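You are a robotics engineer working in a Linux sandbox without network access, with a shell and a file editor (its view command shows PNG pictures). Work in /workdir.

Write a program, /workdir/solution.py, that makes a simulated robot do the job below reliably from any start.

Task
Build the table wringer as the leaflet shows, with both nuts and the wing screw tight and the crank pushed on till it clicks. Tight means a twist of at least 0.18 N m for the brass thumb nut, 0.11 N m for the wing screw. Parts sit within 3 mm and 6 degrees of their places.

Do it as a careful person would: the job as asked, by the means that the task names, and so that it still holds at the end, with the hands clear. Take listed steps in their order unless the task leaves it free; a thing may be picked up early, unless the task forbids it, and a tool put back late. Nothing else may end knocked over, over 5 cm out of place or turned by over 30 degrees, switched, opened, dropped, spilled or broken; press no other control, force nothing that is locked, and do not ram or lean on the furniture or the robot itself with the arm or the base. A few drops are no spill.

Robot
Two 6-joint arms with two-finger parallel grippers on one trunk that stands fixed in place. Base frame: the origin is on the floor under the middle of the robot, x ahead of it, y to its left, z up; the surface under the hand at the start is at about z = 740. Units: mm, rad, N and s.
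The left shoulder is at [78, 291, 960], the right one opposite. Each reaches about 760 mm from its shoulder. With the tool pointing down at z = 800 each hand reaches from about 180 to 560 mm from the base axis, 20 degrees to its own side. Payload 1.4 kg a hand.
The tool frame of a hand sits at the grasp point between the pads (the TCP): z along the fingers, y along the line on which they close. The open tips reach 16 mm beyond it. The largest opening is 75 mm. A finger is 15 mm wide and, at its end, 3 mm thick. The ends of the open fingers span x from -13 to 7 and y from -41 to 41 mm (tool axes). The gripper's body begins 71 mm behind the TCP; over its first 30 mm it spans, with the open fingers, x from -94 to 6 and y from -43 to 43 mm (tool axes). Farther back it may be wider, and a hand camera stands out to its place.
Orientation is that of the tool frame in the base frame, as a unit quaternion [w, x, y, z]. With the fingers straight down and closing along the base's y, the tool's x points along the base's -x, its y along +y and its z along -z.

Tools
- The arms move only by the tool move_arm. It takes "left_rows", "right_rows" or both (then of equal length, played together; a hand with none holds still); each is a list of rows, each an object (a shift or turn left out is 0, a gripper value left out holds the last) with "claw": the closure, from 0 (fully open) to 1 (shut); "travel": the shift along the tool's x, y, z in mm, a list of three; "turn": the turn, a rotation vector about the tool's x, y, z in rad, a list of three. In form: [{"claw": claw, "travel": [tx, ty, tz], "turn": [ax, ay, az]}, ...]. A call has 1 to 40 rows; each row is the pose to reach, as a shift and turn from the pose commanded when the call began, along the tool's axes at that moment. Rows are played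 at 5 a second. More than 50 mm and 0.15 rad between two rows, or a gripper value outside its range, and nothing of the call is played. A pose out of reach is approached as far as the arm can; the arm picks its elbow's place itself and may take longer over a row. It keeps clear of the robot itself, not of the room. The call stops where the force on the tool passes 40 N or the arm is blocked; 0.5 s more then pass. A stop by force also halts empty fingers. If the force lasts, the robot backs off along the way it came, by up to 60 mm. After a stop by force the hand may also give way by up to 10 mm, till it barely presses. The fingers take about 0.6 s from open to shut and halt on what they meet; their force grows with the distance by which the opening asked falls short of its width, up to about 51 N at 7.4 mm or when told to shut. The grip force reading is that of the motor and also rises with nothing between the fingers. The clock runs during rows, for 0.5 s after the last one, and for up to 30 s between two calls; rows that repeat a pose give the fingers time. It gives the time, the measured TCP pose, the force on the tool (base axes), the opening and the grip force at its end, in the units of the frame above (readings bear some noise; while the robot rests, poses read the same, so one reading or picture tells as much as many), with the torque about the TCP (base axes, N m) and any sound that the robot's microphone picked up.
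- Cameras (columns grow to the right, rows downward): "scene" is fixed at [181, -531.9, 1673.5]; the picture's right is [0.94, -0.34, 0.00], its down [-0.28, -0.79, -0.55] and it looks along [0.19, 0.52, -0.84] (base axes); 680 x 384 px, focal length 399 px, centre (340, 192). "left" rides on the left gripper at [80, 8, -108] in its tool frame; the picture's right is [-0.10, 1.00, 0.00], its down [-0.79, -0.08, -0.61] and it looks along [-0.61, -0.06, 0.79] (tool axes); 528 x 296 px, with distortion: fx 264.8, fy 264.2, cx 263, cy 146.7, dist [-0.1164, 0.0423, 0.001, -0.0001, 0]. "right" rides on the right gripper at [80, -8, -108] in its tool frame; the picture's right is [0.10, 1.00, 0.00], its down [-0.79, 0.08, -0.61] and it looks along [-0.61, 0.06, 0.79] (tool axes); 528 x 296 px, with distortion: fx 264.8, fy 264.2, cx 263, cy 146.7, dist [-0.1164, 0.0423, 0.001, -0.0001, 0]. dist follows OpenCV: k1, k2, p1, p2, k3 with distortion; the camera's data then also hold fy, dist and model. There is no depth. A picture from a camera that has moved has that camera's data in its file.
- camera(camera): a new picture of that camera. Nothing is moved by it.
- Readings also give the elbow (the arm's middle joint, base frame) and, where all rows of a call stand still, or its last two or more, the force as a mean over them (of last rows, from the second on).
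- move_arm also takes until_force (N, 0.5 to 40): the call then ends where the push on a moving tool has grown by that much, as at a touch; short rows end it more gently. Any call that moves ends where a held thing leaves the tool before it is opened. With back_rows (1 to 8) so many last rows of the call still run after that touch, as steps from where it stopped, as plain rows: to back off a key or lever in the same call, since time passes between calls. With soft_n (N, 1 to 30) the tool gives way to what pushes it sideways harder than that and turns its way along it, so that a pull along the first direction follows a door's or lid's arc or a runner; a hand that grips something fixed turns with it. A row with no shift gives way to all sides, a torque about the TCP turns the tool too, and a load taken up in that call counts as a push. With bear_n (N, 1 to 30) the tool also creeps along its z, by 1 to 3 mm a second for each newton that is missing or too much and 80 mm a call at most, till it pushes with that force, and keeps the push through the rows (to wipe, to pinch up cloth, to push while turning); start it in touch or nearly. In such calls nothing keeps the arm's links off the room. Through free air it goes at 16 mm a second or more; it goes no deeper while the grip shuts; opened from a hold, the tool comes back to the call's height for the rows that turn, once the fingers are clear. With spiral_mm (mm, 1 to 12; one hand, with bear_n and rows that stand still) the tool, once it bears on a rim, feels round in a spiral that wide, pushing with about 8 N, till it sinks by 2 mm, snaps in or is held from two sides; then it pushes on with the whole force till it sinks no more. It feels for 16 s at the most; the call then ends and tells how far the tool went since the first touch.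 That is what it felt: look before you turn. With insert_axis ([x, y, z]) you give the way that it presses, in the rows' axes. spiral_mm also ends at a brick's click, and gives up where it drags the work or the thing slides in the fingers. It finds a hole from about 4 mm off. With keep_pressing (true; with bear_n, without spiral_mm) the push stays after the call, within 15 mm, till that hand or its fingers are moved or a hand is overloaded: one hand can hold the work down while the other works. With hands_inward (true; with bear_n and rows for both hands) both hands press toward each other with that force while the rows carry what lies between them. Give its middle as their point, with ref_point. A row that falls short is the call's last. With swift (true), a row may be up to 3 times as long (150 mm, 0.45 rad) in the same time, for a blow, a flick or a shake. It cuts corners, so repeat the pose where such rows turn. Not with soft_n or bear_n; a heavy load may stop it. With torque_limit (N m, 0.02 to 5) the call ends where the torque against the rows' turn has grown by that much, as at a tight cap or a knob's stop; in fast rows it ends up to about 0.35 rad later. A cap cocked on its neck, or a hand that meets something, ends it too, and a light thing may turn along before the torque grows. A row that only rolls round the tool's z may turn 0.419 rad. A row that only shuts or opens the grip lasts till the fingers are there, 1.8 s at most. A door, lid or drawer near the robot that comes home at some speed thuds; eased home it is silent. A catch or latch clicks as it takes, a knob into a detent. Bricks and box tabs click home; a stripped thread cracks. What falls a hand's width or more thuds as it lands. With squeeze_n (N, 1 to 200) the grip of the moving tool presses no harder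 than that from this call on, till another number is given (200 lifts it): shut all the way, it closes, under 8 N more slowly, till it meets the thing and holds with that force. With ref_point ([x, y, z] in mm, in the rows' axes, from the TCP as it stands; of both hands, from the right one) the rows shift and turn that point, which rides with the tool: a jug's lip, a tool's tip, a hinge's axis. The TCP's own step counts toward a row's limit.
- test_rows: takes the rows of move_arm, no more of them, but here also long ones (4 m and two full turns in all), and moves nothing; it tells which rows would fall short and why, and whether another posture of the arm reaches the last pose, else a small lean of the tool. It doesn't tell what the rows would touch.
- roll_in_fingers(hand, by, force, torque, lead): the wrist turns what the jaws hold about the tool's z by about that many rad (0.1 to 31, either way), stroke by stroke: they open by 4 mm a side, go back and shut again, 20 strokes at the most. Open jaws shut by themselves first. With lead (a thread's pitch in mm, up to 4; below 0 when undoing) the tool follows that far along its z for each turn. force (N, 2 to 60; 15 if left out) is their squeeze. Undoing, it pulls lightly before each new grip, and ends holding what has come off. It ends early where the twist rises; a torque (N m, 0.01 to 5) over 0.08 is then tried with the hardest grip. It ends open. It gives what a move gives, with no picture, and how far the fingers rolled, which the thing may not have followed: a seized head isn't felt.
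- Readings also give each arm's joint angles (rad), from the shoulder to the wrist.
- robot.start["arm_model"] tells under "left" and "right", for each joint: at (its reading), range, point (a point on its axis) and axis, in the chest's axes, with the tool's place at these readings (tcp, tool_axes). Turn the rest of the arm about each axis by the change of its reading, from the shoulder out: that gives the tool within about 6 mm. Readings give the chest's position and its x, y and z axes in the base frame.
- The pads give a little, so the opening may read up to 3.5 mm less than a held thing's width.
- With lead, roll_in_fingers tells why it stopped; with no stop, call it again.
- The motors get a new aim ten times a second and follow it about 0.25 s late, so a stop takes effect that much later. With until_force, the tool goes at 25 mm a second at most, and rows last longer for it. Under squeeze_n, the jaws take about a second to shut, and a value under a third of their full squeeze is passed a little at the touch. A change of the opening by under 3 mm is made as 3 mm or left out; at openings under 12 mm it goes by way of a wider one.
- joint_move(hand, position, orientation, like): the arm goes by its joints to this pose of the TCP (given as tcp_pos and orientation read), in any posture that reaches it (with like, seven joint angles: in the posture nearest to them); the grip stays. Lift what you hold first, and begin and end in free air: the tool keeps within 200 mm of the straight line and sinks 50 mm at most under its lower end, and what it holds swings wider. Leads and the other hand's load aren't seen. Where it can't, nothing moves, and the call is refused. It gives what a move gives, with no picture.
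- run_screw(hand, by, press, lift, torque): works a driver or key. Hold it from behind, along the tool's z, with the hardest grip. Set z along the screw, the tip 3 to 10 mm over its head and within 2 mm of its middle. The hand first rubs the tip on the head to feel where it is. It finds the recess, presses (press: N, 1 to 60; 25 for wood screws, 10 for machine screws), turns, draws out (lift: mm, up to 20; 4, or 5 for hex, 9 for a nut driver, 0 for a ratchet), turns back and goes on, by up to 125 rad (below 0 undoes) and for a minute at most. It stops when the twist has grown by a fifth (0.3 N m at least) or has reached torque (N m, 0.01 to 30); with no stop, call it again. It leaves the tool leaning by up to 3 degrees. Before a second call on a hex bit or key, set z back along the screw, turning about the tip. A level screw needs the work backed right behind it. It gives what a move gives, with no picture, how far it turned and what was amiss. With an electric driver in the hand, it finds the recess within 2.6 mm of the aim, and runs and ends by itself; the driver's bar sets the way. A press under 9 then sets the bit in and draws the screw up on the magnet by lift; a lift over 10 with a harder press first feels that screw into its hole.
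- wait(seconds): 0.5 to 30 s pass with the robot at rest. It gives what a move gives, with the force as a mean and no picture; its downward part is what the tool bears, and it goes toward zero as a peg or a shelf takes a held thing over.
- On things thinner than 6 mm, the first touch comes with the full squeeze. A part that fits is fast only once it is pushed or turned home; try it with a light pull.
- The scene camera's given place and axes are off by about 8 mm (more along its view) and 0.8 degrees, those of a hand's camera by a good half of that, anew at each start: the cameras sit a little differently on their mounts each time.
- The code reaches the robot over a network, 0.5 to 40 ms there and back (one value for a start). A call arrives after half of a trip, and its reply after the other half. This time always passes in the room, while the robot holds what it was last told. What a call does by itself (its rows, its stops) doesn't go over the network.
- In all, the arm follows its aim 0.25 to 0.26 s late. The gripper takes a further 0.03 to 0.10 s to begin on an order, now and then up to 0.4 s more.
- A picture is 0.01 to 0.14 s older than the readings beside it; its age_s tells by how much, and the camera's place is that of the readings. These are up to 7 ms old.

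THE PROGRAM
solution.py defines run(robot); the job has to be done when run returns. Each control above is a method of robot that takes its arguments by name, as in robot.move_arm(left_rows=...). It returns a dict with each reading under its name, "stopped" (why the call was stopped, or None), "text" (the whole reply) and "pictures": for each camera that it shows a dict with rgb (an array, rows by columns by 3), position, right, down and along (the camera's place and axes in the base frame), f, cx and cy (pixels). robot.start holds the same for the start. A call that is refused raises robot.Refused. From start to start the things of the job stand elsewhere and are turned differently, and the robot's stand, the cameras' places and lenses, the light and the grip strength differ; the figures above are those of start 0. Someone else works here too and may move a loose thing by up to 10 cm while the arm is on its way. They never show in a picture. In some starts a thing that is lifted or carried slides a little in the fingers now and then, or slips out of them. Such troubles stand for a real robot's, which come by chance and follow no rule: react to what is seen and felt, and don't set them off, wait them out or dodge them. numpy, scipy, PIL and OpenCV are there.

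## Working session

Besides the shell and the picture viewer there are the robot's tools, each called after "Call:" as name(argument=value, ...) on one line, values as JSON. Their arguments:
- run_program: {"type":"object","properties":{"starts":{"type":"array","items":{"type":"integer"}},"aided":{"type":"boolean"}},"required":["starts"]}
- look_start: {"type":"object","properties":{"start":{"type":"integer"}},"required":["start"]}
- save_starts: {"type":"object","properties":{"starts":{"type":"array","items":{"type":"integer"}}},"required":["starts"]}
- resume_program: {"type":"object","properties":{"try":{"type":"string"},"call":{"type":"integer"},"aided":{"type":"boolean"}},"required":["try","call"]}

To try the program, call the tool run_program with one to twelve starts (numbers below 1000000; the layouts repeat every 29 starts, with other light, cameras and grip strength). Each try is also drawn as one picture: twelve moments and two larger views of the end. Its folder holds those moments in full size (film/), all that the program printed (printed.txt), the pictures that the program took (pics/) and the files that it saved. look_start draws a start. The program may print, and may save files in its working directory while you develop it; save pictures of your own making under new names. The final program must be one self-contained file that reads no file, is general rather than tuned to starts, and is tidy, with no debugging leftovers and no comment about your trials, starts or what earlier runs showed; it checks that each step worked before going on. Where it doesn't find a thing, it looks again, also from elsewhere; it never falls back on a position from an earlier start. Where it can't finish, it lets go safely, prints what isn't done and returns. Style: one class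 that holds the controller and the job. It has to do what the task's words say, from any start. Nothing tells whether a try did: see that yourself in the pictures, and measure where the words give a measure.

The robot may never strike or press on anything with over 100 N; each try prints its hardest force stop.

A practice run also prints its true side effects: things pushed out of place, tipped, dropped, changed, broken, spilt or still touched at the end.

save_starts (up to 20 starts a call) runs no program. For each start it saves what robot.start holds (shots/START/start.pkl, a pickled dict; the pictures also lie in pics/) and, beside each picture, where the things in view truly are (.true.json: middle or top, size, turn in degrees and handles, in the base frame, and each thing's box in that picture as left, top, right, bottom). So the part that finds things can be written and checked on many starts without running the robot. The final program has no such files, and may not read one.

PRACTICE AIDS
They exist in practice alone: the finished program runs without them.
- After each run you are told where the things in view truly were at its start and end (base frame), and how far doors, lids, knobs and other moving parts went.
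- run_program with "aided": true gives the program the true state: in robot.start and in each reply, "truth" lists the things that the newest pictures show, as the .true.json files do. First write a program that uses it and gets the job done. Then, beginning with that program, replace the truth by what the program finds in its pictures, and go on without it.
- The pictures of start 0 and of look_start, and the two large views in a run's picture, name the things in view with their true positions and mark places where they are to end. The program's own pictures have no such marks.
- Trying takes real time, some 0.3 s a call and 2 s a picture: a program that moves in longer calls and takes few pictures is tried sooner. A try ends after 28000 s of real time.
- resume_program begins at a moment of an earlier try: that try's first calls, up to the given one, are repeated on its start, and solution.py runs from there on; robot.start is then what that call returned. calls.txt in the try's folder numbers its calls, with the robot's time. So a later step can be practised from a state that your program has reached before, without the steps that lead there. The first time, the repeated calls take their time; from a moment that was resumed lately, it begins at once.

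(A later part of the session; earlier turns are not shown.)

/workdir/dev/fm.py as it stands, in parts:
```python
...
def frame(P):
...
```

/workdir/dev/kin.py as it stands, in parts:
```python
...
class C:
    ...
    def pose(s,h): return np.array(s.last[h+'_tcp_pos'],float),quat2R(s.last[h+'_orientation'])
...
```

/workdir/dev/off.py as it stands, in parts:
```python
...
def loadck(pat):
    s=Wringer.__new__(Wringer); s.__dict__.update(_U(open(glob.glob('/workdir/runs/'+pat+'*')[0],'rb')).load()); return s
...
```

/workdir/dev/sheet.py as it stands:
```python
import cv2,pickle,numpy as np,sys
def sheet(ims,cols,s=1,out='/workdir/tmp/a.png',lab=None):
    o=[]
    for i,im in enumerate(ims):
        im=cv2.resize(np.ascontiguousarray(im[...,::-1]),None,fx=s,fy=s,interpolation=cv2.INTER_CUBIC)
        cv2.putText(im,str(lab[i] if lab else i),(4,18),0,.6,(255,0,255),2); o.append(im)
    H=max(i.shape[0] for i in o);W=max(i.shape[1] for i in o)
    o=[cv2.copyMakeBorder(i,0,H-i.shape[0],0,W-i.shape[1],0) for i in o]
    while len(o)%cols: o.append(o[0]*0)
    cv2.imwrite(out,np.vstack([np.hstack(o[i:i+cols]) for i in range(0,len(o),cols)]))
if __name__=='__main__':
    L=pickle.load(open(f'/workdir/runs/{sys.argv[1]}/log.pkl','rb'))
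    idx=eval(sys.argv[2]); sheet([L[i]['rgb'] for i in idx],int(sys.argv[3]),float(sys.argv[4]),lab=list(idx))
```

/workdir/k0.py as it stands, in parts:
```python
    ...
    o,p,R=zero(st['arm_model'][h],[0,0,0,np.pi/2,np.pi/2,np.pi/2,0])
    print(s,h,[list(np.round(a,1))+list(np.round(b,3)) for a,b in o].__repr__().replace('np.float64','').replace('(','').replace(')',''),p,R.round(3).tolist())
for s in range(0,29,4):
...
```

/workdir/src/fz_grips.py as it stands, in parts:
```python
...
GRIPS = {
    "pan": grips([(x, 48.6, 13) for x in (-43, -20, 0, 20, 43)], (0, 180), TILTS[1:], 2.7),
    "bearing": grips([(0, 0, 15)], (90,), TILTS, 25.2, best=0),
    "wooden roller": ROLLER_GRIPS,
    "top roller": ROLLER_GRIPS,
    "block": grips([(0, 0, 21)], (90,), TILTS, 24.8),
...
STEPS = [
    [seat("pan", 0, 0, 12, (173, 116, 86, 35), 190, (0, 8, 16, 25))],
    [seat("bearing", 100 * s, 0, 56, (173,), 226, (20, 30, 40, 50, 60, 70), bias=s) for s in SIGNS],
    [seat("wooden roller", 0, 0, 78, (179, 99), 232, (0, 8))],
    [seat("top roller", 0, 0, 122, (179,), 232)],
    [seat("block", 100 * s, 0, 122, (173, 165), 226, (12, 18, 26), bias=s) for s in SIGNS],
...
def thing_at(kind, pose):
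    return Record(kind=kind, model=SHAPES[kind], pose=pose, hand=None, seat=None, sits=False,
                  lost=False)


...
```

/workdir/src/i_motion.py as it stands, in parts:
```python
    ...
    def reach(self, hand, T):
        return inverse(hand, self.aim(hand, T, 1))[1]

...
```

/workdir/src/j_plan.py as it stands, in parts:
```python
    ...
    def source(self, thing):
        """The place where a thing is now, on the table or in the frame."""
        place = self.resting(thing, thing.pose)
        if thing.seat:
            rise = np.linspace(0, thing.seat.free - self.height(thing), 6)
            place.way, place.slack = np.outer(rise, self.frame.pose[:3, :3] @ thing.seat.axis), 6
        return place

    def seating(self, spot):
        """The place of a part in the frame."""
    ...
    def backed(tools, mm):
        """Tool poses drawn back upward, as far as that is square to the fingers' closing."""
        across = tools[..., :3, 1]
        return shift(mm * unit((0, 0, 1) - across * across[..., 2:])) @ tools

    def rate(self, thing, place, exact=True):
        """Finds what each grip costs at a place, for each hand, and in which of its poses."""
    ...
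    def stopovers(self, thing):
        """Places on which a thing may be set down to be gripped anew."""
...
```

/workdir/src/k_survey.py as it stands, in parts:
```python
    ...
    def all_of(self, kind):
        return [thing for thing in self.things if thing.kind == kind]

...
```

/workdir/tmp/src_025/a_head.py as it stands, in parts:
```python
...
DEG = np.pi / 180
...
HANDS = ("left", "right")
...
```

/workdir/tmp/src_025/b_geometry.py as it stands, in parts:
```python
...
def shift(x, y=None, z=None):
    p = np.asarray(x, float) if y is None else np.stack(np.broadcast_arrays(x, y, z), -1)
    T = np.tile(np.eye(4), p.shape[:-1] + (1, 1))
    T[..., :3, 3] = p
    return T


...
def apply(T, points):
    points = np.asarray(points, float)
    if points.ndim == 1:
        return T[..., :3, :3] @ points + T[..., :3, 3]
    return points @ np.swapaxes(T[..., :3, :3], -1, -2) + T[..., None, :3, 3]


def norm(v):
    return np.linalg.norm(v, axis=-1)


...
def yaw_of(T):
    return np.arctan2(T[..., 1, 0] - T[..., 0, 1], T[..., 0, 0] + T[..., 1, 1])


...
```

```bash
cd /workdir; cat src/e_parts.py
```

```text
# ---------------------------------------------------------------------------------------------
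# The wringer. Its x runs along the rollers to the crank, its front is at -y. The origin of each
# part is in the middle of its underside; that of a roller, crank or screw is on its axis.

SIGNS = (1, -1)
STUDS = ((100.0, -16.5), (-100.0, 16.5))
PIN_X, PIN_Y = 60.0, 57.6


def frame_shape():
    pieces = [box(-124.6, 115, -69.3, 69.3, 1, 12, "green"),
              prism([(-24, 12), (24, 12), (14, 97.7), (-14, 97.7)], "x", -123, -119.4, "red")]
    for stud in STUDS:
        pieces += [rod(stud, "z", 173, 213.5, 3.7, "steel"),
                   rod(stud, "z", 213.5, 217.5, 3.7, "steel", 2.2)]
    for s in SIGNS:
        pieces.append(prism([(-49.3, 12), (49.3, 12), (26.6, 56), (-26.6, 56)], "x",
                            s * 92.5, s * 107.5, "green"))
        for t in SIGNS:
            pin, tip = (s * PIN_X, t * PIN_Y), 91.5 if t > 0 else 110.5
            post = [(t * 6.9, 56), (t * 26.6, 56), (t * 26.6, 173), (t * 10.8, 173), (t * 6.9, 167.3)]
            pieces += [prism(post, "x", s * 92.5, s * 107.5, "green"),
                       rod(pin, "z", 12, 86, 5.6, "green"), rod(pin, "z", 86, tip, 4, "steel"),
                       rod(pin, "z", tip, tip + 5.4, 4, "steel", 2.8)]
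    return solid(pieces, 4)


def slider_shape(x, y, core, prongs, stuff):
    """A bearing or pressure block: a core between two flanges, each with two prongs."""
    pieces = [box(-8.95, 8.95, -5.55, 5.55, *core, stuff)]
    for s in SIGNS:
        pieces.append(box(s * 8.95, s * x, -y, y, *core, stuff))
        pieces += [box(s * 8.95, s * x, t * 7.25, t * y, *prongs, stuff) for t in SIGNS]
    return solid(pieces, 1.5)


def pan_shape():
    floor = [(s * x, t * y) for s, t, order in ((1, 1, 1), (-1, 1, -1), (-1, -1, 1), (1, -1, -1))
             for x, y in ((88.8, 45), (84, 49.9))[::order]]
    pieces = [prism(floor, "z", 0, 2, "white")]
    for s in SIGNS:
        for low, high, stuff in ((0, 19.9, "wall"), (19.9, 20, "rim")):
            pieces += [box(-84, 84, s * 47.2, s * 49.9, low, high, stuff),
                       box(s * 86.1, s * 88.8, -45, 45, low, high, stuff)]
    return solid(pieces, 4)


def roller_shape(long_end, stuff):
    return solid([rod((0, 0), "x", -85.4, 85.4, 22, stuff), rod((0, 0), "x", -115.6, -85.4, 6, "steel"),
                  rod((0, 0), "x", 85.4, long_end, 6, "steel")])


def spring_shape():
    bow = ((0, 20.6), (20, 19.2), (45, 13.6), (80, 8.3), (117.8, 8.3))
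    pieces = [box(s * 115.3, s * 117.8, -6, 6, 0, 5.8, "blue") for s in SIGNS]
    pieces += [prism([(s * a, b), (s * c, d), (s * c, d - 2.5), (s * a, b - 2.5)], "y", -6, 6, "blue")
               for s in SIGNS for (a, b), (c, d) in zip(bow, bow[1:])]
    return solid(pieces)


def screw_shape():
    wing = [(s * x, z) for s in SIGNS
            for x, z in ((22.3, 44), (24.5, 46.2), (24.5, 57), (22.3, 59.2))[::s]]
    return solid([prism(wing, "y", -3.8, 3.8, "black"), rod((0, 0), "z", 40, 57.5, 7.8, "black"),
                  rod((0, 0), "z", 2, 40, 3.85, "steel"), rod((0, 0), "z", 0, 2, 2.3, "steel", 3.85)],
                 1.5, rocking=5 * DEG)


def crank_shape():
    return solid([rod((0, 0), "x", 0, 21.4, 11.7, "red"), rod((0, 0), "x", -0.02, 0.01, 6.9, "hole"),
                  box(12.1, 18.7, 9, 65.4, -7.4, 7.4, "red"),
                  rod((60, 0), "x", 18.7, 25.7, 5, "beech", 12), rod((60, 0), "x", 25.7, 66, 12, "beech"),
                  rod((60, 0), "x", 66, 69, 12, "beech", 10.5)], 2)


SHAPES = {
    "frame": frame_shape(),
    "pan": pan_shape(),
    "bearing": slider_shape(12.6, 14, (0, 15.8), (15.8, 21.3), "brass"),
    "wooden roller": roller_shape(137, "beech"),
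    "top roller": roller_shape(115.6, "white"),
    "block": slider_shape(12.4, 13.6, (7.3, 25.9), (0, 7.3), "black"),
    "spring": spring_shape(),
    "beam": solid([box(-114, 114, -27, 27, 0, 16, "red"), rod((0, 0), "z", 16, 20.1, 10.4, "brass"),
                   hole((0, 0), 20.1, 4.45)] + [hole(stud, 16, 4.45) for stud in STUDS]),
    "collar": solid([rod((0, 0), "z", 0, 12, 9.5, "steel"), hole((0, 0), 12, 4.3)], 1.5),
    "nut": solid([rod((0, 0), "z", 5.2, 17, 13.35, "brass"), hole((0, 0), 17, 4.15)], 1.5),
    "screw": screw_shape(),
    "board": solid([box(-80, 80, -25, 25, 0, 12, "wood")]
                   + [hole((s * PIN_X, 0), 12, 4.7) for s in SIGNS]),
    "guide": solid([rod((0, 0), "z", 0, 22, 10.1, "yellow"), hole((0, 0), 22, 4.4)], 1.5),
    "crank": crank_shape(),
    "holder": solid([box(-21.7, 21.7, -21.7, 21.7, 0, 37.5, "wood"), hole((0, 0), 37.5, 4.85)], 2),
    "cradle": solid([box(-82, 82, -72, 72, 0, 8, "wood")]
                    + [box(-75, 75, s * y - 3, s * y + 3, 8, 15, "wood")
                       for s in SIGNS for y in (21, 61)], 4),
    "leaflet": solid([prism([(0, 5), (150, 265), (152, 264), (2, 4)], "y", -224, 224, "paper")], 8),
}
# How a thing lies on the table, where it does not stand on its origin.
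LYING = {"wooden roller": shift(0, 0, 30), "top roller": shift(0, 0, 30), "crank": shift(0, 0, 11.9),
         "screw": shift(0, 40, 7.8) @ spin("x", 90 * DEG)}
OTHER_RESTS = {"board": [shift(0, 0, 37.5)]}
SUPPORTS = {"wooden roller": "cradle", "top roller": "cradle", "board": "holder"}
# Into how many like sectors a turn about the vertical divides; 0 for round things.
FOLDS = {"frame": 1, "wooden roller": 1, "screw": 1, "crank": 1, "leaflet": 1, "holder": 4,
         "collar": 0, "nut": 0, "guide": 0}
```

```bash
cd /workdir; export OMP_NUM_THREADS=1; grep -E "^(11[3-6]|13[3-6]|16[8-9]|17[01]) " runs/035_start73/log.txt | cut -c1-160;  grep -E "^(15[6-9]|199|20[0-2]) " runs/035_start72/log.txt | cut -c1-160; cat src/h_find.py | sed -n 1,151p
```

```text
113 216s   load 113 pan share 0.91 n 410 w 2.3 [-0.2  0.1  0.8] [-0.2 -0.   0.1]
116 223s   meas 116 frame share 0.71 n 105 sur 2  [-0.6 -0.4 -0.8] [ 0.   0.1 -0.1]
116 223s   load 116 pan share 0.78 n 377 w 2.3 [1.2 0.4 0.6] [ -0.4 -12.5  -0. ]
133 246s   load 133 pan share 0.70 n 398 w 2.5 [ 1.3 -0.1  0.8] [-0.1 -0.   0.2]
136 252s   meas 136 frame share 0.72 n 132 sur 8  [-2.3  3.2 -1.5] [ 0.3  0.2 -0.1]
136 252s   load 136 pan share 0.21 n 398 w 2.3 [ 1.3 -0.1  0.8] [-0.1 -0.   0.2]
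168 304s   load 168 pan share 0.68 n 401 w 2.5 [0.6 0.  0.9] [-0.3  0.1  0.2]
171 311s   meas 171 frame share 0.85 n 128 sur 10  [-2.2  3.9 -1.7] [ 0.4  0.2 -0.1]
171 311s   load 171 pan share 0.24 n 392 w 2.3 [0.6 0.  0.9] [-0.3  0.1  0.2]
156 297s   load 156 pan share 0.63 n 419 w 2.4 [ 0.2 -0.1 -0.1] [-0.2  0.  -0.1]
159 304s   meas 159 frame share 0.15 n 13 sur 0 BAD [-0.5  0.5 -0. ] [0.  0.  0.1]
159 304s   load 159 pan share 0.78 n 397 w 2.4 [-3.3  0.5  3. ] [ -0.9 -13.4   0.3]
199 362s   load 199 pan share 0.61 n 435 w 2.4 [-0.2 -0.1  0.1] [ 0.  -0.2 -0.1]
202 371s   meas 202 frame share 0.48 n 15 sur 0 BAD [ 0.4 -0.2 -0.2] [-0.  0. -0.]
202 371s   load 202 pan share 0.77 n 391 w 2.4 [-4.7  0.2  1.9] [ -0.2 -14.1   0. ]
    # -- finding things by their colours and shapes ---------------------------------------------

    def on_level(self, pic, pixels, z):
        """The points at height z that pixels show."""
        eye = self.eye(pic)
        rays = ray(pic, pixels) @ eye[:3, :3].T
        return eye[:3, 3] + rays * (z - eye[2, 3]) / np.minimum(rays[..., 2:], -1e-3)

    def free_pixels(self, pic, but=None):
        """The pixels that neither the hand nor a known thing explains."""
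        if pic.odds is None:
            coarse = np.stack(np.meshgrid(*(np.arange(4, n, 8) for n in pic.size)), -1)
            points = self.on_level(pic, coarse, TABLE)
            inside = (abs(points[..., 0] - 470) < 230) & (abs(points[..., 1]) < 560)
            ground = cv2.resize(inside.astype("u1"), tuple(pic.size), interpolation=cv2.INTER_NEAREST)
            pic.odds = colour_odds(pic, (ground > 0) & ~pic.hidden)
        taken = np.zeros(pic.hidden.shape, "u1")
        for model, T in self.occluders(pic, but):
            if but is None or (model is not SHAPES["cradle"] and norm(apply(T, model.middle)) < norm(
                    apply(inv(self.eye(pic)) @ but.pose, but.model.middle)) + 30):
                image, origin = paint(pic, model, T)
                taken |= cut_out((image >= 0).astype("u1"), -origin, taken.shape)
        return (~pic.hidden & (cv2.dilate(taken, np.ones((3, 3))) == 0)).astype("f4")

    def slide(self, pic, free, kind, poses, window):
        """The best of some poses, moved along the table to where the thing's colours are."""
        model, eye = SHAPES[kind], self.eye(pic)
        matches = [match_colours(pic, free, model, inv(eye) @ pose, window) for pose in poses]
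        best = int(np.argmax([m.gain for m in matches]))
        match, middle = matches[best], apply(poses[best], model.middle)
        target = self.on_level(pic, project(pic, apply(match.T, model.middle)), middle[2])
        match.pose = shift(target - middle) @ poses[best]
        return match

    def guesses(self, pic, free, kind, lying, tried):
        """Poses at which a thing of this kind may lie, from the patches of its colour."""
        model, folds, eye = SHAPES[kind], FOLDS.get(kind, 2), self.eye(pic)
        middle = apply(lying, model.middle)
        stuff = "hole" if kind == "collar" else model.stuffs[0]
        mask = ((pic.odds[stuff] > 0.3) & (free > 0)).astype("u1")
        if kind != "collar":
            mask = cv2.morphologyEx(mask, cv2.MORPH_CLOSE, np.ones((3 if model.radius < 200 else 15,) * 2))
        _, _, stats, centres = cv2.connectedComponentsWithStats(mask)
        for area, centre in zip(stats[1:, cv2.CC_STAT_AREA], centres[1:]):
            point = self.on_level(pic, centre, TABLE + 0.6 * middle[2])
            if area < 6 or not (110 < point[0] < 900 and abs(point[1]) < 760):
                continue
            place = shift(point[0], point[1], TABLE)
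            image, _ = paint(pic, model, inv(eye) @ place @ shift(-middle * (1, 1, 0)) @ lying)
            ratio = area / max((model.stuffs[image] == stuff).sum(), 1)
            if not 0.2 < ratio < (8 if kind == "collar" else 3) or any(
                    norm(point[:2] - old) < 0.35 * model.radius for old in tried):
                continue
            step = np.clip(10 / model.radius, 10 * DEG, 20 * DEG)
            yaws = np.arange(0, 2 * np.pi / folds - 0.01, step) if folds else np.zeros(1)
            if kind == "leaflet":
                yaws = np.arange(-2, 3) * step
            scale = pic.focal[0] / norm(point - eye[:3, 3])
            match = self.slide(pic, free, kind, place @ spin("z", yaws) @ shift(-middle * (1, 1, 0))
                               @ lying, int(0.6 * model.radius * scale) + 3)
            for turns in ((-0.5, 0, 0.5), (-0.25, 0, 0.25)) if folds else ():
                poses = about(apply(match.pose, model.middle), spin("z", np.multiply(turns, step)))
                match = self.slide(pic, free, kind, poses @ match.pose, 6)
            if match.colour > (0 if kind == "collar" else 0.25) and match.sight > 0.3:
                if match.sight > 0.85:
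                    tried.append(point[:2])
                yield match.pose

    def judge(self, kind, pose, views):
        """How well a thing at this pose agrees with all pictures, and a bettered pose."""
        model, merits, weights, poses = SHAPES[kind], [], [], []
        for pic, free in views:
            back = inv(self.eye(pic))
            middle = apply(back @ pose, model.middle)
            if middle[2] < 50 or (abs(project(pic, middle) - pic.centre) > pic.centre + 60).any():
                continue
            scale = pic.focal[0] / norm(middle)
            match = self.slide(pic, free, kind, [pose], int(8 * scale) + 2)
            if match.sight < (0.7 if model.radius < 40 else 0.3):
                continue
            R = pose[:3, :3]
            spread = model.slack.copy()
            spread[:3, :3] += R.T @ np.diag([9, 9, 0.5]) @ R
            spread[3:, 3:] += R.T @ np.diag([3e-5, 3e-5, 0.01]) @ R
            fit = fit_edges(pic, model, back @ match.pose, spread, self.occluders(pic, None),
                            reaches=(2.5,) if model.radius < 40 else (5, 2.5))
            merits.append(fit.share + 0.3 * min(match.colour + 0.6 * (kind == "collar"), 1.3))
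            weights.append((scale * match.sight) ** 3)
            turn = yaw_of(inv(back) @ fit.T @ inv(pose))
            centre = apply(inv(back) @ fit.T, model.middle)
            poses.append(shift((centre - apply(pose, model.middle)) * (1, 1, 0))
                         @ about(apply(pose, model.middle), spin("z", turn)) @ pose)
        if not merits:
            return 0, pose
        best = np.argmax(np.multiply(merits, weights))
        return (np.dot(merits, weights) + 0.6 * 0.03) / (sum(weights) + 0.03), poses[best]

    def find(self, wanted, pics, thorough):
        """Looks for things ({kind: number}) in pictures; gives (kind, pose) of those it finds."""
        views = [(pic, self.free_pixels(pic)) for pic in pics]
        rated = []
        for kind in wanted:
            tried, judged, rests = [], [], [LYING.get(kind, np.eye(4))]
            if any(thing.lost for thing in self.all_of(kind)):
                rests += OTHER_RESTS.get(kind, [])
            for pose in [pose for view, lying in product(views, rests)
                         for pose in self.guesses(*view, kind, lying, [] if thorough else tried)]:
                if not any(self.same(kind, pose, old, 6, 0.15) for old in judged):
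                    judged.append(pose)
                    rated.append((*self.judge(kind, pose, views), kind))
        found = []
        for merit, pose, kind in sorted(rated, key=lambda r: -r[0]):
            middle = apply(pose, SHAPES[kind].middle)
            others = found + [(t.kind, t.pose) for t in self.things if not (t.hand or t.lost)]
            crowded = any(distance(SHAPES[k], apply(inv(T), [middle]))[0] < 7
                          or (k == kind and norm(middle - apply(T, SHAPES[k].middle)) < 25)
                          for k, T in others if k != SUPPORTS.get(kind))
            if (merit > (0.85 if SHAPES[kind].radius < 60 else 0.7) and not crowded
                    and sum(k == kind for k, _ in found) < wanted[kind]):
                found.append((kind, pose))
        return found

    @staticmethod
    def same(kind, A, B, mm, rad):
        folds = FOLDS.get(kind, 2)
        turn = wrap(yaw_of(A @ inv(B)), 2 * np.pi / folds) if folds else 0
        return norm(A[:3, 3] - B[:3, 3]) < mm and abs(turn) < rad

    def locate(self, pic, thing, least=0.55, insist=False):
        """Measures a thing; where its place in the picture is unsure, its colours lead the way."""
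        expected, H = self.expect(pic, thing)
        middle = apply(expected, thing.model.middle)
        if middle[2] < 30 or not in_view(pic, apply(expected, thing.model.points[::5])).any():
            return Record(good=False, count=0, share=0)
        sigma = np.sqrt(np.trace(H[:3] @ self.cov @ H[:3].T)) * pic.focal[0] / norm(middle)
        start = None
        if sigma > 3:
            free, start = self.free_pixels(pic, thing), expected
            for window in (int(min(2.5 * sigma, 70)), 6):
                start = match_colours(pic, free, thing.model, start, window).T
        fit = self.measure(pic, thing, start, least)
        if not fit.good and fit.count and insist:
            x, y, turn = grid(*[np.arange(-9, 9.1, 1.5)] * 2, np.arange(-6, 6.1, 2) / thing.model.radius)
            motions = inv(thing.pose) @ shift(x, y, 0) @ about(thing.pose[:3, 3], spin("z", turn))
            spread = np.diag([1] * 3 + [1e-4] * 3) + thing.model.slack
            start = seek(pic, thing.model, expected, motions @ thing.pose, spread,
                         self.occluders(pic, thing)).T
            self.loosen(thing, 3, 2 / thing.model.radius)
            fit = self.measure(pic, thing, start, least - 0.13)
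        return fit
```

```bash
cd /workdir; for f in runs/02[2-9]*/log.txt runs/03*/log.txt; do grep -E "SWING|  frame \[|s   frame " $f | sed -e 's/  */ /g' | cut -d' ' -f3- | paste - - | sed "s|^|$(basename $(dirname $f)) |" ; done | cut -c1-190; cat src/d_shapes.py | sed -n 1,125p | grep -n "points" 
```

```text
023_start58 frame [526. 112.4 849.2] 69 	
023_start60 frame [508.9 161.5 849.2] 162 	
023_start61 frame [528.5 69.7 849.2] 170 	
023_start62 frame [574.7 27. 849.2] -104 	
023_start63 frame [498.8 170.7 849.2] 92 	
023_start64 frame [402.3 93.6 849.2] 91 	
023_start65 frame [457.2 64.3 849.2] -68 	
023_start66 frame [563.6 260.9 849.2] 97 	
023_start68 frame [437.7 135.5 849.2] -89 	
023_start69 frame [569.1 39.7 849.2] 85 	
024_start58 SWING 1 10 left 15 [100. 22.2 165.4] [107.3 107.3 -33.8]	frame [500. 138.8] 83 miss [ 4.4 10.8 0. ] [0. 0. 4.4]
024_start58 SWING -1 -50 left 15 [-100. 22.2 165.4] [107.3 107.3 -33.8]	frame [378.1 161.9] 32 miss [-6.5 17.3 0. ] [ 0. 0. -1.]
025_start58 SWING -1 10 left 15 [-100. 22.2 165.4] [107.3 107.3 -33.8]	frame [519.8 102.3] 71 miss [-0. 22.3 0. ] [ 0. 0. -7.6]
025_start58 SWING 1 30 left 15 [100. 22.2 165.4] [107.3 107.3 -33.8]	frame [447.7 140.6] 104 miss [6.6 8.8 0. ] [0. 0. 3.3]
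025_start58 SWING -1 -50 left 15 [-100. 22.2 165.4] [107.3 107.3 -33.8]	frame [328.8 127.7] 52 miss [ 2.8 20.2 0. ] [ 0. 0. -2.4]
025_start59 SWING -1 -15 left 15 [-100. -20.1 166.5] [-116.4 116.4 20.5]	frame [435.3 3.6] -96 miss [-13.8 -10.5 0. ] [0. 0. 0.2]
025_start59 SWING 1 -30 right 53.2 [105.2 0. 165.4] [-171.7 0. 54.1]	frame [351.4 -20.5] -126 miss [24.7 1.2 0. ] [ 0. 0. -0.4]
025_start60 SWING 1 30 left 53.2 [103.1 0. 166.5] [177.3 -0. -31.3]	frame [458.9 102. ] -166 miss [13.9 -5.4 0. ] [0. 0. 1.7]
025_start60 SWING 1 -30 left 53.2 [103.1 0. 166.5] [-177.3 0. 31.3]	frame [416.2 169. ] 164 miss [15. 2. 0.] [0. 0. 0.1]
025_start60 SWING 1 45 left 15 [100. -20.1 166.5] [-116.4 116.4 20.5]	frame [362.2 77.7] -150 miss [ 16.4 -18.9 0. ] [0. 0. 1.1]
025_start63 SWING 1 10 left 15 [100. 20.1 166.5] [116.4 116.4 -20.5]	frame [467.7 189.3] 103 miss [8.2 7.8 0. ] [0. 0. 1.2]
025_start63 SWING -1 -45 left 15 [-100. 22.2 165.4] [107.3 107.3 -33.8]	frame [357.6 172.3] 56 miss [-0.1 19.3 0. ] [ 0. 0. -2.2]
035_start70 SWING 1 -45 right 15 [100. -22.2 165.4] [-107.3 107.3 33.8]	frame [458.7 -80.9] -143 miss [10.5 -9. 0. ] [ 0. 0. -1.2]
035_start70 SWING 1 20 right 53.2 [103.1 0. 166.5] [-177.3 0. 31.3]	frame [ 466.6 -136.2] -121 miss [16. -2.8 0. ] [0. 0. 1.4]
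035_start70 SWING 1 -15 right 53.2 [103.1 0. 166.5] [-177.3 0. 31.3]	frame [ 422.7 -139.2] -136 miss [15.3 2.3 0. ] [0. 0. 0.]
035_start71 SWING 1 35 left 15 [100. 22.2 165.4] [107.3 107.3 -33.8]	frame [525.2 192.4] 114 miss [ 3.8 10. 0. ] [0. 0. 2.5]
035_start71 SWING 1 50 left 53.2 [105.2 0. 165.4] [-171.7 0. 54.1]	frame [399.2 156.9] 165 miss [24.7 -7. 0. ] [0. 0. 1.]
035_start71 SWING -1 10 left 53.2 [-94.8 0. 165.4] [-171.7 0. 54.1]	frame [410.7 170.2] 175 miss [1. 4.9 0. ] [ 0. 0. -0.1]
035_start71 SWING 1 30 left 15 [100. -20.1 166.5] [-116.4 116.4 20.5]	frame [376.4 112.8] -156 miss [ 11.2 -17.4 0. ] [ 0. 0. -1.1]
035_start72 SWING -1 -5 left 15 [-100. -20.1 166.5] [-116.4 116.4 20.5]	frame [471.4 73.4] -93 miss [ -7.1 -10. 0. ] [0. 0. 2.]
035_start72 SWING 1 -45 left 15 [100. -22.2 165.4] [-107.3 107.3 33.8]	frame [356.2 87.6] -141 miss [ 0.8 -15.6 0. ] [ 0. 0. -3.1]
035_start73 SWING -1 35 left 53.2 [-103.1 0. 166.5] [ 0. 160. -0.]	frame [449. 124.9] 15 miss [-20.2 7.3 0. ] [0. 0. 0.8]
035_start73 SWING 1 40 left 53.2 [ 94.8 0. 165.4] [ -0. 145. -0.]	frame [418.3 195.1] 53 miss [-24.9 -1.6 0. ] [ 0. 0. -1.8]
42:    """Evenly spaced points of a line, and its direction at each."""
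49:    """A model with edge points `step` apart; where it lies, it may rock about its own z."""
63:                  points=np.concatenate([e[0] for e in edges]),
69:def edge_points(model, eye):
71:    edges = [(model.points, model.directions)]
104:def distance(model, points):
105:    """How far points (in the model's axes) are from it, up to FAR; below 0 inside."""
123:    return map_coordinates(model.field, ((points - origin) / cell).T, order=1, cval=FAR)
```

```bash
cd /workdir; cat dev/allideal.sh; cat dev/ideal.py; cat src/k_survey.py
```

```text
#!/bin/bash
cd /workdir/dev; export OMP_NUM_THREADS=1
printf '%s\n' "$@" | xargs -P2 -I{} sh -c 'python3 ideal.py 0 {} 2>&1 | cut -c1-230 | tail -8 > ../tmp/ideal_$(echo {} | tr / _).txt'
for p in "$@"; do cat ../tmp/ideal_$(echo $p | tr / _).txt; done
"""the job's planning on an ideal robot"""
from off import *
class Ideal(Wringer):
    T=0;N=0;V=True
    def say(s,*a):
        if s.V: print(f'{s.T:.0f}s cpu{time.process_time():.0f}',*a,flush=True)
    def reading(s,h): return s.order[h]
    def width(s,h): return s.w[h]
    def play(s,h,orders,opening=None,hold=2,**o):
        orders=list(orders); v=untwist(inv(np.array([s.order[h]]+orders[:-1]))@np.array(orders))
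        if not o.get('swift'): assert norm(v[:,:3]).max()<50 and norm(v[:,3:]).max()<.15,v
        m=inverse(h,np.array(orders))[1].min()
        if m<0: s.say('OUT OF REACH',m,sys._getframe(2).f_code.co_name)
        s.order[h]=orders[-1]; s.T+=.2*(len(orders)+hold)+.5; s.N+=1
        if opening is not None: s.opening[h]=opening; s.w[h]=max(opening,s.expect_w); s.T+=.5
        return True
    def look(s,h): return Record(hand=h)
    def locate(s,*a,**k): return Record(good=True,share=1,count=99)
    def check_load(s,*a,**k): return Record(good=True,share=1,count=99)
    def pick(s,th,leg):
        s.expect_w=GRIPS[th.kind].width; s.picks+=1; return super().pick(th,leg)
    def swing(s,e,a,h,g,w):
        s.expect_w=w; s.say('swing',e,round(a/DEG),h,w); s.swings+=1; super().swing(e,a,h,g,w); s.say('  frame',s.frame.pose[:2,3].round(),round(yaw_of(s.frame.pose)/DEG))
    def plan(s,th,goal):
        try: L=super().plan(th,goal)
        except Setback:
            a=s.rate(th,s.resting(th,th.pose)); b=s.rate(th,s.resting(th,th.pose),False)
            near=sorted((round(float(norm((o.pose-th.pose)[:2,3]))),o.kind) for o in s.things if o is not th)[:2]
            print('  FAIL',th.kind,'at',th.pose[:3,3].round(),round(yaw_of(th.pose)/DEG),'start',a.rated.min(1),'reach only',b.rated.min(1),'goal',goal.rated.min(1),near,'frame',s.frame.pose[:2,3].round(),round(yaw_of(s.frame.pose)/DEG)); raise
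        g=GRIPS[th.kind]; o=''
        for l in L:
            k=norm((g.poses-l.grip).reshape(-1,16)).argmin(); o+=f' [{l.hand} {l.cost:.1f} t{g.tilts[k]} l{g.leans[k]} -> {l.end.poses[l.last][:3,3].round()}]'
        s.say('plan',th.kind,th.pose[:2,3].round(),o); return L
    def walks(s,b):
        t=time.time(); W=super().walks(b); s.say('walks',len(W),f'{time.time()-t:.1f}s',*[(round(w.cost,1),[(int(e),round(a/DEG)) for e,a in w.swings],[t.kind for t in w.in_way],w.pose[:2,3].round(),round(yaw_of(w.pose)/DEG)) for w in W[:1]]); return W
def ideal(pat):
    s=loadck(pat); s.__class__=Ideal; s.w=dict(s.opening); s.expect_w=0; s.picks=s.swings=0; s.reply={'stopped':None,'left_force':[0,0,0],'right_force':[0,0,0]}
    for t in s.things: t.__dict__.setdefault('sits',bool(t.seat))
    return s
def gauge(s,pic,th,h): return h[0]*th.seat.axis
Ideal.gauge=gauge
def collect(s,pics):
    for t in s.things: t.lost=False
Ideal.collect=collect
def tug(s,th):
    s.expect_w=20; p=th.pose; s.picks+=1
    try: Wringer.tug(s,th)
    except Setback: print('  FAIL tug',th.kind,p[:2,3].round(),round(yaw_of(p)/DEG),'frame',s.frame.pose[:2,3].round(),round(yaw_of(s.frame.pose)/DEG)); raise
    print('  tug',th.kind,p[:2,3].round(),th.pose[:2,3].round(),flush=True)
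Ideal.tug=tug
def tighten(s,th,sp):
    w=s.turning(th,sp); s.say('  turning',w and (w.hand,round(w.arc/DEG),round(w.merit))); th.pose=s.frame.pose@sp.pose
Ideal.tighten=tighten
def whole(pat,V=True):
    s=ideal(pat); s.V=V; s.place_frame(); s.say('placed',s.picks,s.swings); p=s.picks
    for sp in [sp for st in STEPS for sp in st]: s.install(sp)
    s.V=True; s.say(pat,'done picks',p,s.picks,'swings',s.swings,'calls',s.N,s.frame.pose[:2,3].round(),round(yaw_of(s.frame.pose)/DEG))
if __name__=='__main__':
    for p in sys.argv[2:]:
        try: whole(p,int(sys.argv[1]))
        except Setback as e: print(p,'SETBACK',e,flush=True)
    # -- looking round --------------------------------------------------------------------------

    def learn_cameras(self):
        """Finds how each camera sits on its hand, from pictures of the fingers."""
        rows = {}
        for hand in HANDS:
            goal = pointing(hand, *VIEWS[0])
            steps = untwist(inv(self.order[hand]) @ between(self.order[hand], goal, 12))
            rows[hand + "_rows"] = [{"travel": v[:3].tolist(), "turn": v[3:].tolist()} for v in steps]
            self.order[hand] = goal
        self.call("move_arm", **rows)
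        shots = {hand: [] for hand in HANDS}
        for opening in (50, 25, 5):
            rows = [{"claw": 1 - opening / OPEN}] * 2
            self.call("move_arm", left_rows=rows, right_rows=rows)
            for hand in HANDS:
                pic = picture(self.robot.camera(camera=hand)["pictures"][hand])
                shots[hand].append((pic, self.width(hand), inv(self.reading(hand)) @ pic.given))
                self.opening[hand] = opening
        for hand in HANDS:
            given = np.array([shot[2] for shot in shots[hand]])
            self.given[hand] = given[0] @ twist(np.median(untwist(inv(given[0]) @ given), 0))
            self.mount[hand] = fit_mount(hand, [shot[:2] for shot in shots[hand]])[0]
            self.lens[hand] = shots[hand][0][0]

    def survey(self):
        """Finds the frame and all the other things."""
        pics = []
        for hand in HANDS:
            for view in VIEWS:
                self.go(hand, pointing(hand, *view))
                pics.append(self.look(hand))
            self.go(hand, PARKED[hand])
        self.find_frame(pics)
        self.collect(pics)
        self.comb(np.exp(-((CELLS[:, 1] - self.frame.pose[1, 3] + 100) / 520) ** 4), pics, 14)
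        self.table = np.array([self.table_edge(pics, side * DEG) for side in (90, 180, 270)])

    def table_edge(self, pics, side):
        """The first straight step in colour beyond the things on one side, as a plane."""
        corners = np.concatenate([apply(t.pose, t.model.corners) for t in self.things])
        turns = spin("z", side + np.arange(-4, 5) * DEG)
        local = apply(inv(turns), corners[corners[:, 0] < 650])
        out = local[..., 0].max(1)[:, None] + np.arange(-16, 320, 4)
        lengthwise = np.linspace(local[4, :, 1].min(), local[4, :, 1].max(), 16)
        points = np.stack(np.broadcast_arrays(out[..., None], lengthwise, TABLE), -1)
        steps = []
        for pic in pics:
            seen = apply(inv(self.eye(pic)) @ turns[:, None], points)
            tone = np.log(sample(pic.rgb, project(pic, seen)) + 8)
            tone[~in_view(pic, seen)] = np.nan
            steps.append(tone[:, 4:] - tone[:, :-4])
        steps = np.ma.masked_invalid(np.concatenate(steps, 2))
        size = np.ma.median(abs(steps).max(-1), 2).filled(0) * (steps.count(2)[..., 0] > 8)
        first = np.argmax(size.max(0) > 0.22)
        size = (size * (size > 0.22))[:, first:first + 14]
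        k, far = np.unravel_index(size.argmax(), size.shape)
        return np.r_[turns[k, :2, 0], 12 - out[k, first + far + 2]]

    def find_frame(self, pics):
        model, found = SHAPES["frame"], []
        for pic in pics:
            for pose in self.guesses(pic, self.free_pixels(pic), "frame", np.eye(4), []):
                fit = fit_edges(pic, model, inv(self.eye(pic)) @ pose,
                                np.diag([225] * 3 + [0.0025, 0.0025, 0.01]), reaches=(8, 5, 3, 2.5))
                found.append(((fit.share - 0.7) * fit.count, pose, pic))
        found = sorted((f for f in found if f[0] > 0), key=lambda f: -f[0])
        if not found:
            raise Setback("the frame is not to be seen")
        self.frame = self.add_thing("frame", found[0][1], (25, 0.12))
        left = list({id(pic): pic for pic in [f[2] for f in found] + pics}.values())
        for rounds in range(2):
            left = [pic for pic in left if not self.locate(pic, self.frame, 0.65).good]
            self.face(self.frame, pics)

    def face(self, thing, pics):
        """Turns a thing end for end if the pictures agree better with that."""
        poses = thing.pose @ HALF_TURNS
        votes = np.zeros(2)
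        for pic, k in product(pics, (0, 1)):
            fit = fit_edges(pic, thing.model, inv(self.eye(pic)) @ poses[k],
                            np.diag([1] * 3 + [1e-4] * 3), self.occluders(pic, thing), reaches=(2.5,))
            votes[k] += (fit.share - 0.6) * fit.count
        thing.pose = poses[votes.argmax()]

    def missing(self, group):
        counts = {kind: count - sum(t.kind == kind and not t.lost for t in self.things)
                  for kind, count in group.items()}
        return {kind: count for kind, count in counts.items() if count > 0}

    def collect(self, pics):
        """Takes in those of the missing things that these pictures show."""
        for thorough, group in product((False, True) if len(pics) > 1 else (True,), GROUPS):
            wanted = self.missing(group)
            for kind, pose in self.find(wanted, pics, thorough) if wanted else ():
                thing = next((t for t in self.things if t.kind == kind and t.lost), None)
                thing = thing or self.add_thing(kind, pose)
                thing.pose, thing.lost, thing.seat = pose, False, None
                self.doubt(thing, 6, 0.08)
                for pic in pics:
                    self.locate(pic, thing, 0.7)
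                if kind == "wooden roller":
                    self.face(thing, pics)
        rollers = [t for t in self.things if "roller" in t.kind]
        if len(rollers) == 2 and not self.all_of("cradle"):
            x, y, _ = (rollers[0].pose[:3, 3] + rollers[1].pose[:3, 3]) / 2
            cradle = self.add_thing("cradle", flat(x, y, yaw_of(rollers[0].pose)), (4, 0.03))
            for pic in pics:
                self.locate(pic, cradle, 0.6)
            for roller in rollers:
                x, y, z = apply(inv(cradle.pose), roller.pose[:3, 3])
                turn = np.pi * (abs(yaw_of(inv(cradle.pose) @ roller.pose)) > 1.5)
                roller.pose = cradle.pose @ shift(x, 41 * np.sign(y), z) @ spin("z", turn)
                self.doubt(roller, 2, 0.02)

    def all_of(self, kind):
        return [thing for thing in self.things if thing.kind == kind]

    def sight(self, hand, eyes, points, exact=True):
        """How closely cameras at these poses see each of some points; 0 where it is hidden."""
        lens = self.lens[hand]
        lens.hidden = hand_mask(lens, self.mount[hand], self.opening[hand])
        seen = apply(inv(eyes), points)
        inner = (abs(project(lens, seen) - lens.centre) < lens.centre - 22).all(-1)
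        near = np.minimum(260 / norm(seen), 1.3) ** 2 * (in_view(lens, seen) & inner)
        for eye, row in zip(eyes, near) if exact else ():
            for thing in self.things:
                if not (thing.hand or thing.lost) and thing.model.radius > 60 and row.any():
                    back, shown = inv(thing.pose), np.flatnonzero(row)
                    start = apply(back, eye[:3, 3])
                    rays = apply(back, points[shown]) - start
                    row[shown] *= (1 - cast(thing.model, start, rays)[0]) * norm(rays) < 3
        return near

    def viewpoint(self, points, weights, hands=HANDS):
        """The hand and the pose from which some points are seen best."""
        best, count = (0, None, None), 500
        for hand in hands:
            targets = points[self.random.choice(len(points), count, p=weights / weights.sum())]
            yaw, tilt, lean, away = self.random.uniform((-2, -0.3, -0.4, 190), (2, 0.9, 0.4, 380),
                                                        (count, 4)).T
            heading = np.arctan2(*(targets - shoulder(hand))[:, 1::-1].T)
            turns = (spin("z", heading) @ spin("y", -tilt) @ spin("x", lean) @ spin("z", yaw) @ DOWN)
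            line = self.mount[hand][:3, 3] + np.outer(away, (-0.42, 0, 0.91))
            tools = shift(targets) @ turns @ shift(-line)
            tools = tools[self.reach(hand, tools) > 0.12]
            effort = 1 + norm(tools[:, :3, 3] - self.tool(hand)[:3, 3]) / 1500
            merit = self.sight(hand, tools @ self.mount[hand], points, False) @ weights / effort
            order = np.argsort(-merit)[:60]
            if len(order):
                order = order[self.clearance(hand, tools[order], self.opening[hand], alone=True) > 25][:16]
            for k in order:
                merit = self.sight(hand, tools[[k]] @ self.mount[hand], points)[0] @ weights / effort[k]
                best = max(best, (merit, hand, tools[k]), key=lambda b: b[0])
        return best[1:]

    def comb(self, weights, pics, tries):
        """Takes more pictures of the likely cells of the table till no part is missing."""
        def discount(pic):
            weights[:] *= np.exp(-2.5 * self.sight(pic.hand, self.eye(pic)[None], CELLS)[0])

        weights *= self.gaps(CELLS[None])[0] > 8
        for pic in pics:
            discount(pic)
        for _ in range(tries):
            if not any(map(self.missing, GROUPS[1:])):
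                return
            hand, tool = self.viewpoint(CELLS, weights)
            if hand:
                self.travel(hand, tool, 5)
                pics = pics[-16:] + [self.look(hand)]
                self.anchor(pics[-1])
                self.collect(pics[-1:])
                discount(pics[-1])

    def anchor(self, pic):
        """Corrects the arm's errors by the frame and its beam; tells whether either shows."""
        marks = [self.frame] + [thing for thing in self.all_of("beam") if thing.seat]
        return any([self.locate(pic, thing, 0.6).good for thing in marks])
```

```bash
cd /workdir/dev; export OMP_NUM_THREADS=1; ls ../runs/035_start7[012]/*.pkl | tr '\n' ' '; cat > t1.py <<'E'
from off import *
s=loadck('035_start72/ck*crash')
print(s.frame.pose[:2,3],yaw_of(s.frame.pose)/DEG)
for h in HANDS: print(h,s.errors[h][:6]/DEG,s.errors[h][16:19])
def best(s,sp):
    th=thing_at(sp.kind,s.frame.pose@sp.pose); pl=s.seating(sp); g=GRIPS[sp.kind]
    drop = norm(pl.poses[:, :3, 3] - pl.ends[:, :3, 3])[:, None]
    share = np.maximum(1 - drop / np.maximum(norm(pl.way), 1e-6), 0)
    tools = (shift(share[..., None] * pl.way) @ pl.poses[:, None])[:, None] @ g.poses[:, None]
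    out=[]
    for h in HANDS:
        ends = np.stack([tools[:, :, 0], tools[:, :, -1], s.backed(tools[:, :, 0], 35)])
        m=s.reach(h,ends); mm=m.min(0); k=np.unravel_index(mm.argmax(),mm.shape); out.append((h,m[:,k[0],k[1]],g.tilts[k[1]]))
    return out
for sp in STEPS[7]+STEPS[8]: print(sp.kind,(s.frame.pose@sp.pose)[:3,3],best(s,sp))
s=loadck('035_start72/ck*placed')
for sp in STEPS[7]+STEPS[8]: print(sp.kind,(s.frame.pose@sp.pose)[:3,3],best(s,sp))
s=loadck('035_start70/ck*crash')
print(s.frame.pose[:2,3],yaw_of(s.frame.pose)/DEG)
pan=s.all_of('pan')[0]; print(pan.pose[:3,3],yaw_of(pan.pose)/DEG)
a=s.rate(pan,s.source(pan)); b=s.rate(pan,s.seating(STEPS[0][0])); print(a.rated.min(1),b.rated.min(1))
g=GRIPS['pan']
for i in (0,1):
  print('src',i,[(g.tilts[k],round(apply(g.poses[k],[0,0,9])[0]),round(g.poses[k][0,0],1)) for k in np.flatnonzero(np.isfinite(a.rated[i]))][:60])
  print('goal',i,[(g.tilts[k],round(apply(g.poses[k],[0,0,9])[0]),round(g.poses[k][0,0],1)) for k in np.flatnonzero(np.isfinite(b.rated[i]))][:60])
for p in s.stopovers(pan):
    s.rate(pan,p); print(p.pose[:2,3],round(yaw_of(p.pose)/DEG),p.rated.min(1),(p.rated+a.rated).min(),(p.rated+b.rated).min())
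for t in s.things: print(t.kind,t.pose[:2,3].round(),round(yaw_of(t.pose)/DEG))
E
python3 t1.py 2>&1 | sed -e 's/np.int64//g; s/np.float64//g' | cut -c1-260
```

```text
../runs/035_start70/ck0074_survey.pkl ../runs/035_start70/ck0215_swing.pkl ../runs/035_start70/ck0228_swing.pkl ../runs/035_start70/ck0240_swing.pkl ../runs/035_start70/ck0244_crash.pkl ../runs/035_start70/ck0244_placed.pkl ../runs/035_start71/ck0044_survey.pkl ../runs/035_start71/ck0147_swing.pkl ../runs/035_start71/ck0160_swing.pkl ../runs/035_start71/ck0172_swing.pkl ../runs/035_start71/ck0184_crash.pkl ../runs/035_start71/ck0184_swing.pkl ../runs/035_start72/ck0044_survey.pkl ../runs/035_start72/ck0136_swing.pkl ../runs/035_start72/ck0148_placed.pkl ../runs/035_start72/ck0148_swing.pkl ../runs/035_start72/ck0236_pan.pkl ../runs/035_start72/ck0262_bearing.pkl ../runs/035_start72/ck0302_bearing.pkl ../runs/035_start72/ck0348_woodenroller.pkl ../runs/035_start72/ck0385_toproller.pkl ../runs/035_start72/ck0501_block.pkl ../runs/035_start72/ck0566_block.pkl ../runs/035_start72/ck0614_spring.pkl ../runs/035_start72/ck0642_beam.pkl ../runs/035_start72/ck0690_collar.pkl ../runs/035_start72/ck0690_crash.pkl [356.24  86.59] -141.1005380440906
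left [-0.15 -0.3   0.34 -2.42  0.42 -1.08] [ 0.01 -1.33 -0.36]
right [-0.83  0.01 -0.05 -3.41  3.12 -1.11] [-8.53 -3.41  1.41]
collar [268.05  36.64 929.  ] [('left', array([0.77, 0.77, 0.8 ]), (38)), ('right', array([0.82, 0.82, 0.82]), (45))]
collar [444.43 136.55 929.  ] [('left', array([0.94, 0.96, 0.99]), (45)), ('right', array([0.36, 0.23, 0.26]), (45))]
nut [268.05  36.64 941.  ] [('left', array([0.76, 0.85, 0.83]), (38)), ('right', array([0.82, 0.82, 0.82]), (45))]
nut [444.43 136.55 941.  ] [('left', array([0.98, 0.96, 0.94]), (45)), ('right', array([0.31, 0.22, 0.21]), (45))]
collar [268.07  37.58 929.  ] [('left', array([0.77, 0.77, 0.8 ]), (38)), ('right', array([0.86, 0.81, 0.85]), (45))]
collar [444.39 137.58 929.  ] [('left', array([0.94, 0.96, 0.99]), (45)), ('right', array([0.36, 0.23, 0.26]), (45))]
nut [268.07  37.58 941.  ] [('left', array([0.76, 0.85, 0.83]), (38)), ('right', array([0.81, 0.81, 0.81]), (45))]
nut [444.39 137.58 941.  ] [('left', array([0.98, 0.96, 0.94]), (45)), ('right', array([0.31, 0.22, 0.21]), (45))]
[ 422.75 -139.24] -136.24055768233276
[401.06 397.99 740.  ] 106.5601767046134
[ 0. inf] [ inf 0.29]
src 0 [((-20), -43, (-0.9)), ((-10), -43, (-1.0)), ((0), -43, (-1.0)), ((10), -43, (-1.0)), ((20), -43, (-0.9)), ((30), -43, (-0.9)), ((38), -43, (-0.8)), ((-20), -43, (0.9)), ((-10), -43, (1.0)), ((0), -43, (1.0)), ((10), -43, (1.0)), ((20), -43, (0.9)), ((30
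goal 0 []
src 1 []
goal 1 [((0), -43, (-1.0)), ((45), -43, (0.7)), ((10), -20, (-1.0)), ((20), -20, (-0.9)), ((20), -20, (0.9)), ((30), -20, (0.9)), ((38), -20, (0.8)), ((45), -20, (0.7)), ((30), 0, (-0.9)), ((10), 0, (1.0)), ((20), 0, (0.9)), ((30), 0, (0.9)), ((38), 0, (0.8)),
[610.   0.] 150 [0.21  inf] 0.40425124680779995 inf
[430. 360.] 0 [ 0. inf] 0.0 inf
[430. 360.] 150 [ 0. inf] 0.0 inf
[ 610. -180.] 30 [inf 0.1] inf 0.6609681219429167
[ 610. -180.] 60 [inf 0.1] inf 0.6609681219429167
[430. 420.] 150 [ 0. inf] 0.0 inf
frame [ 423. -139.] -136
beam [579. 449.] 150
spring [ 492. -600.] 0
wooden roller [566. 230.] -107
pan [401. 398.] 107
top roller [644. 204.] 73
board [ 610. -330.] 0
crank [ 379. -447.] -119
board [ 718. -416.] 25
holder [ 510. -424.] 1
nut [ 370. -390.] 0
block [369. 148.] 90
guide [ 639. -583.] 0
bearing [370. 241.] 121
block [ 429. -390.] -1
nut [ 476. -314.] 0
guide [ 682. -256.] 0
collar [452.  86.] 0
screw [ 536. -572.] 150
bearing [437. 248.] 74
cradle [605. 217.] -107
collar [ 857. -196.] 0
```

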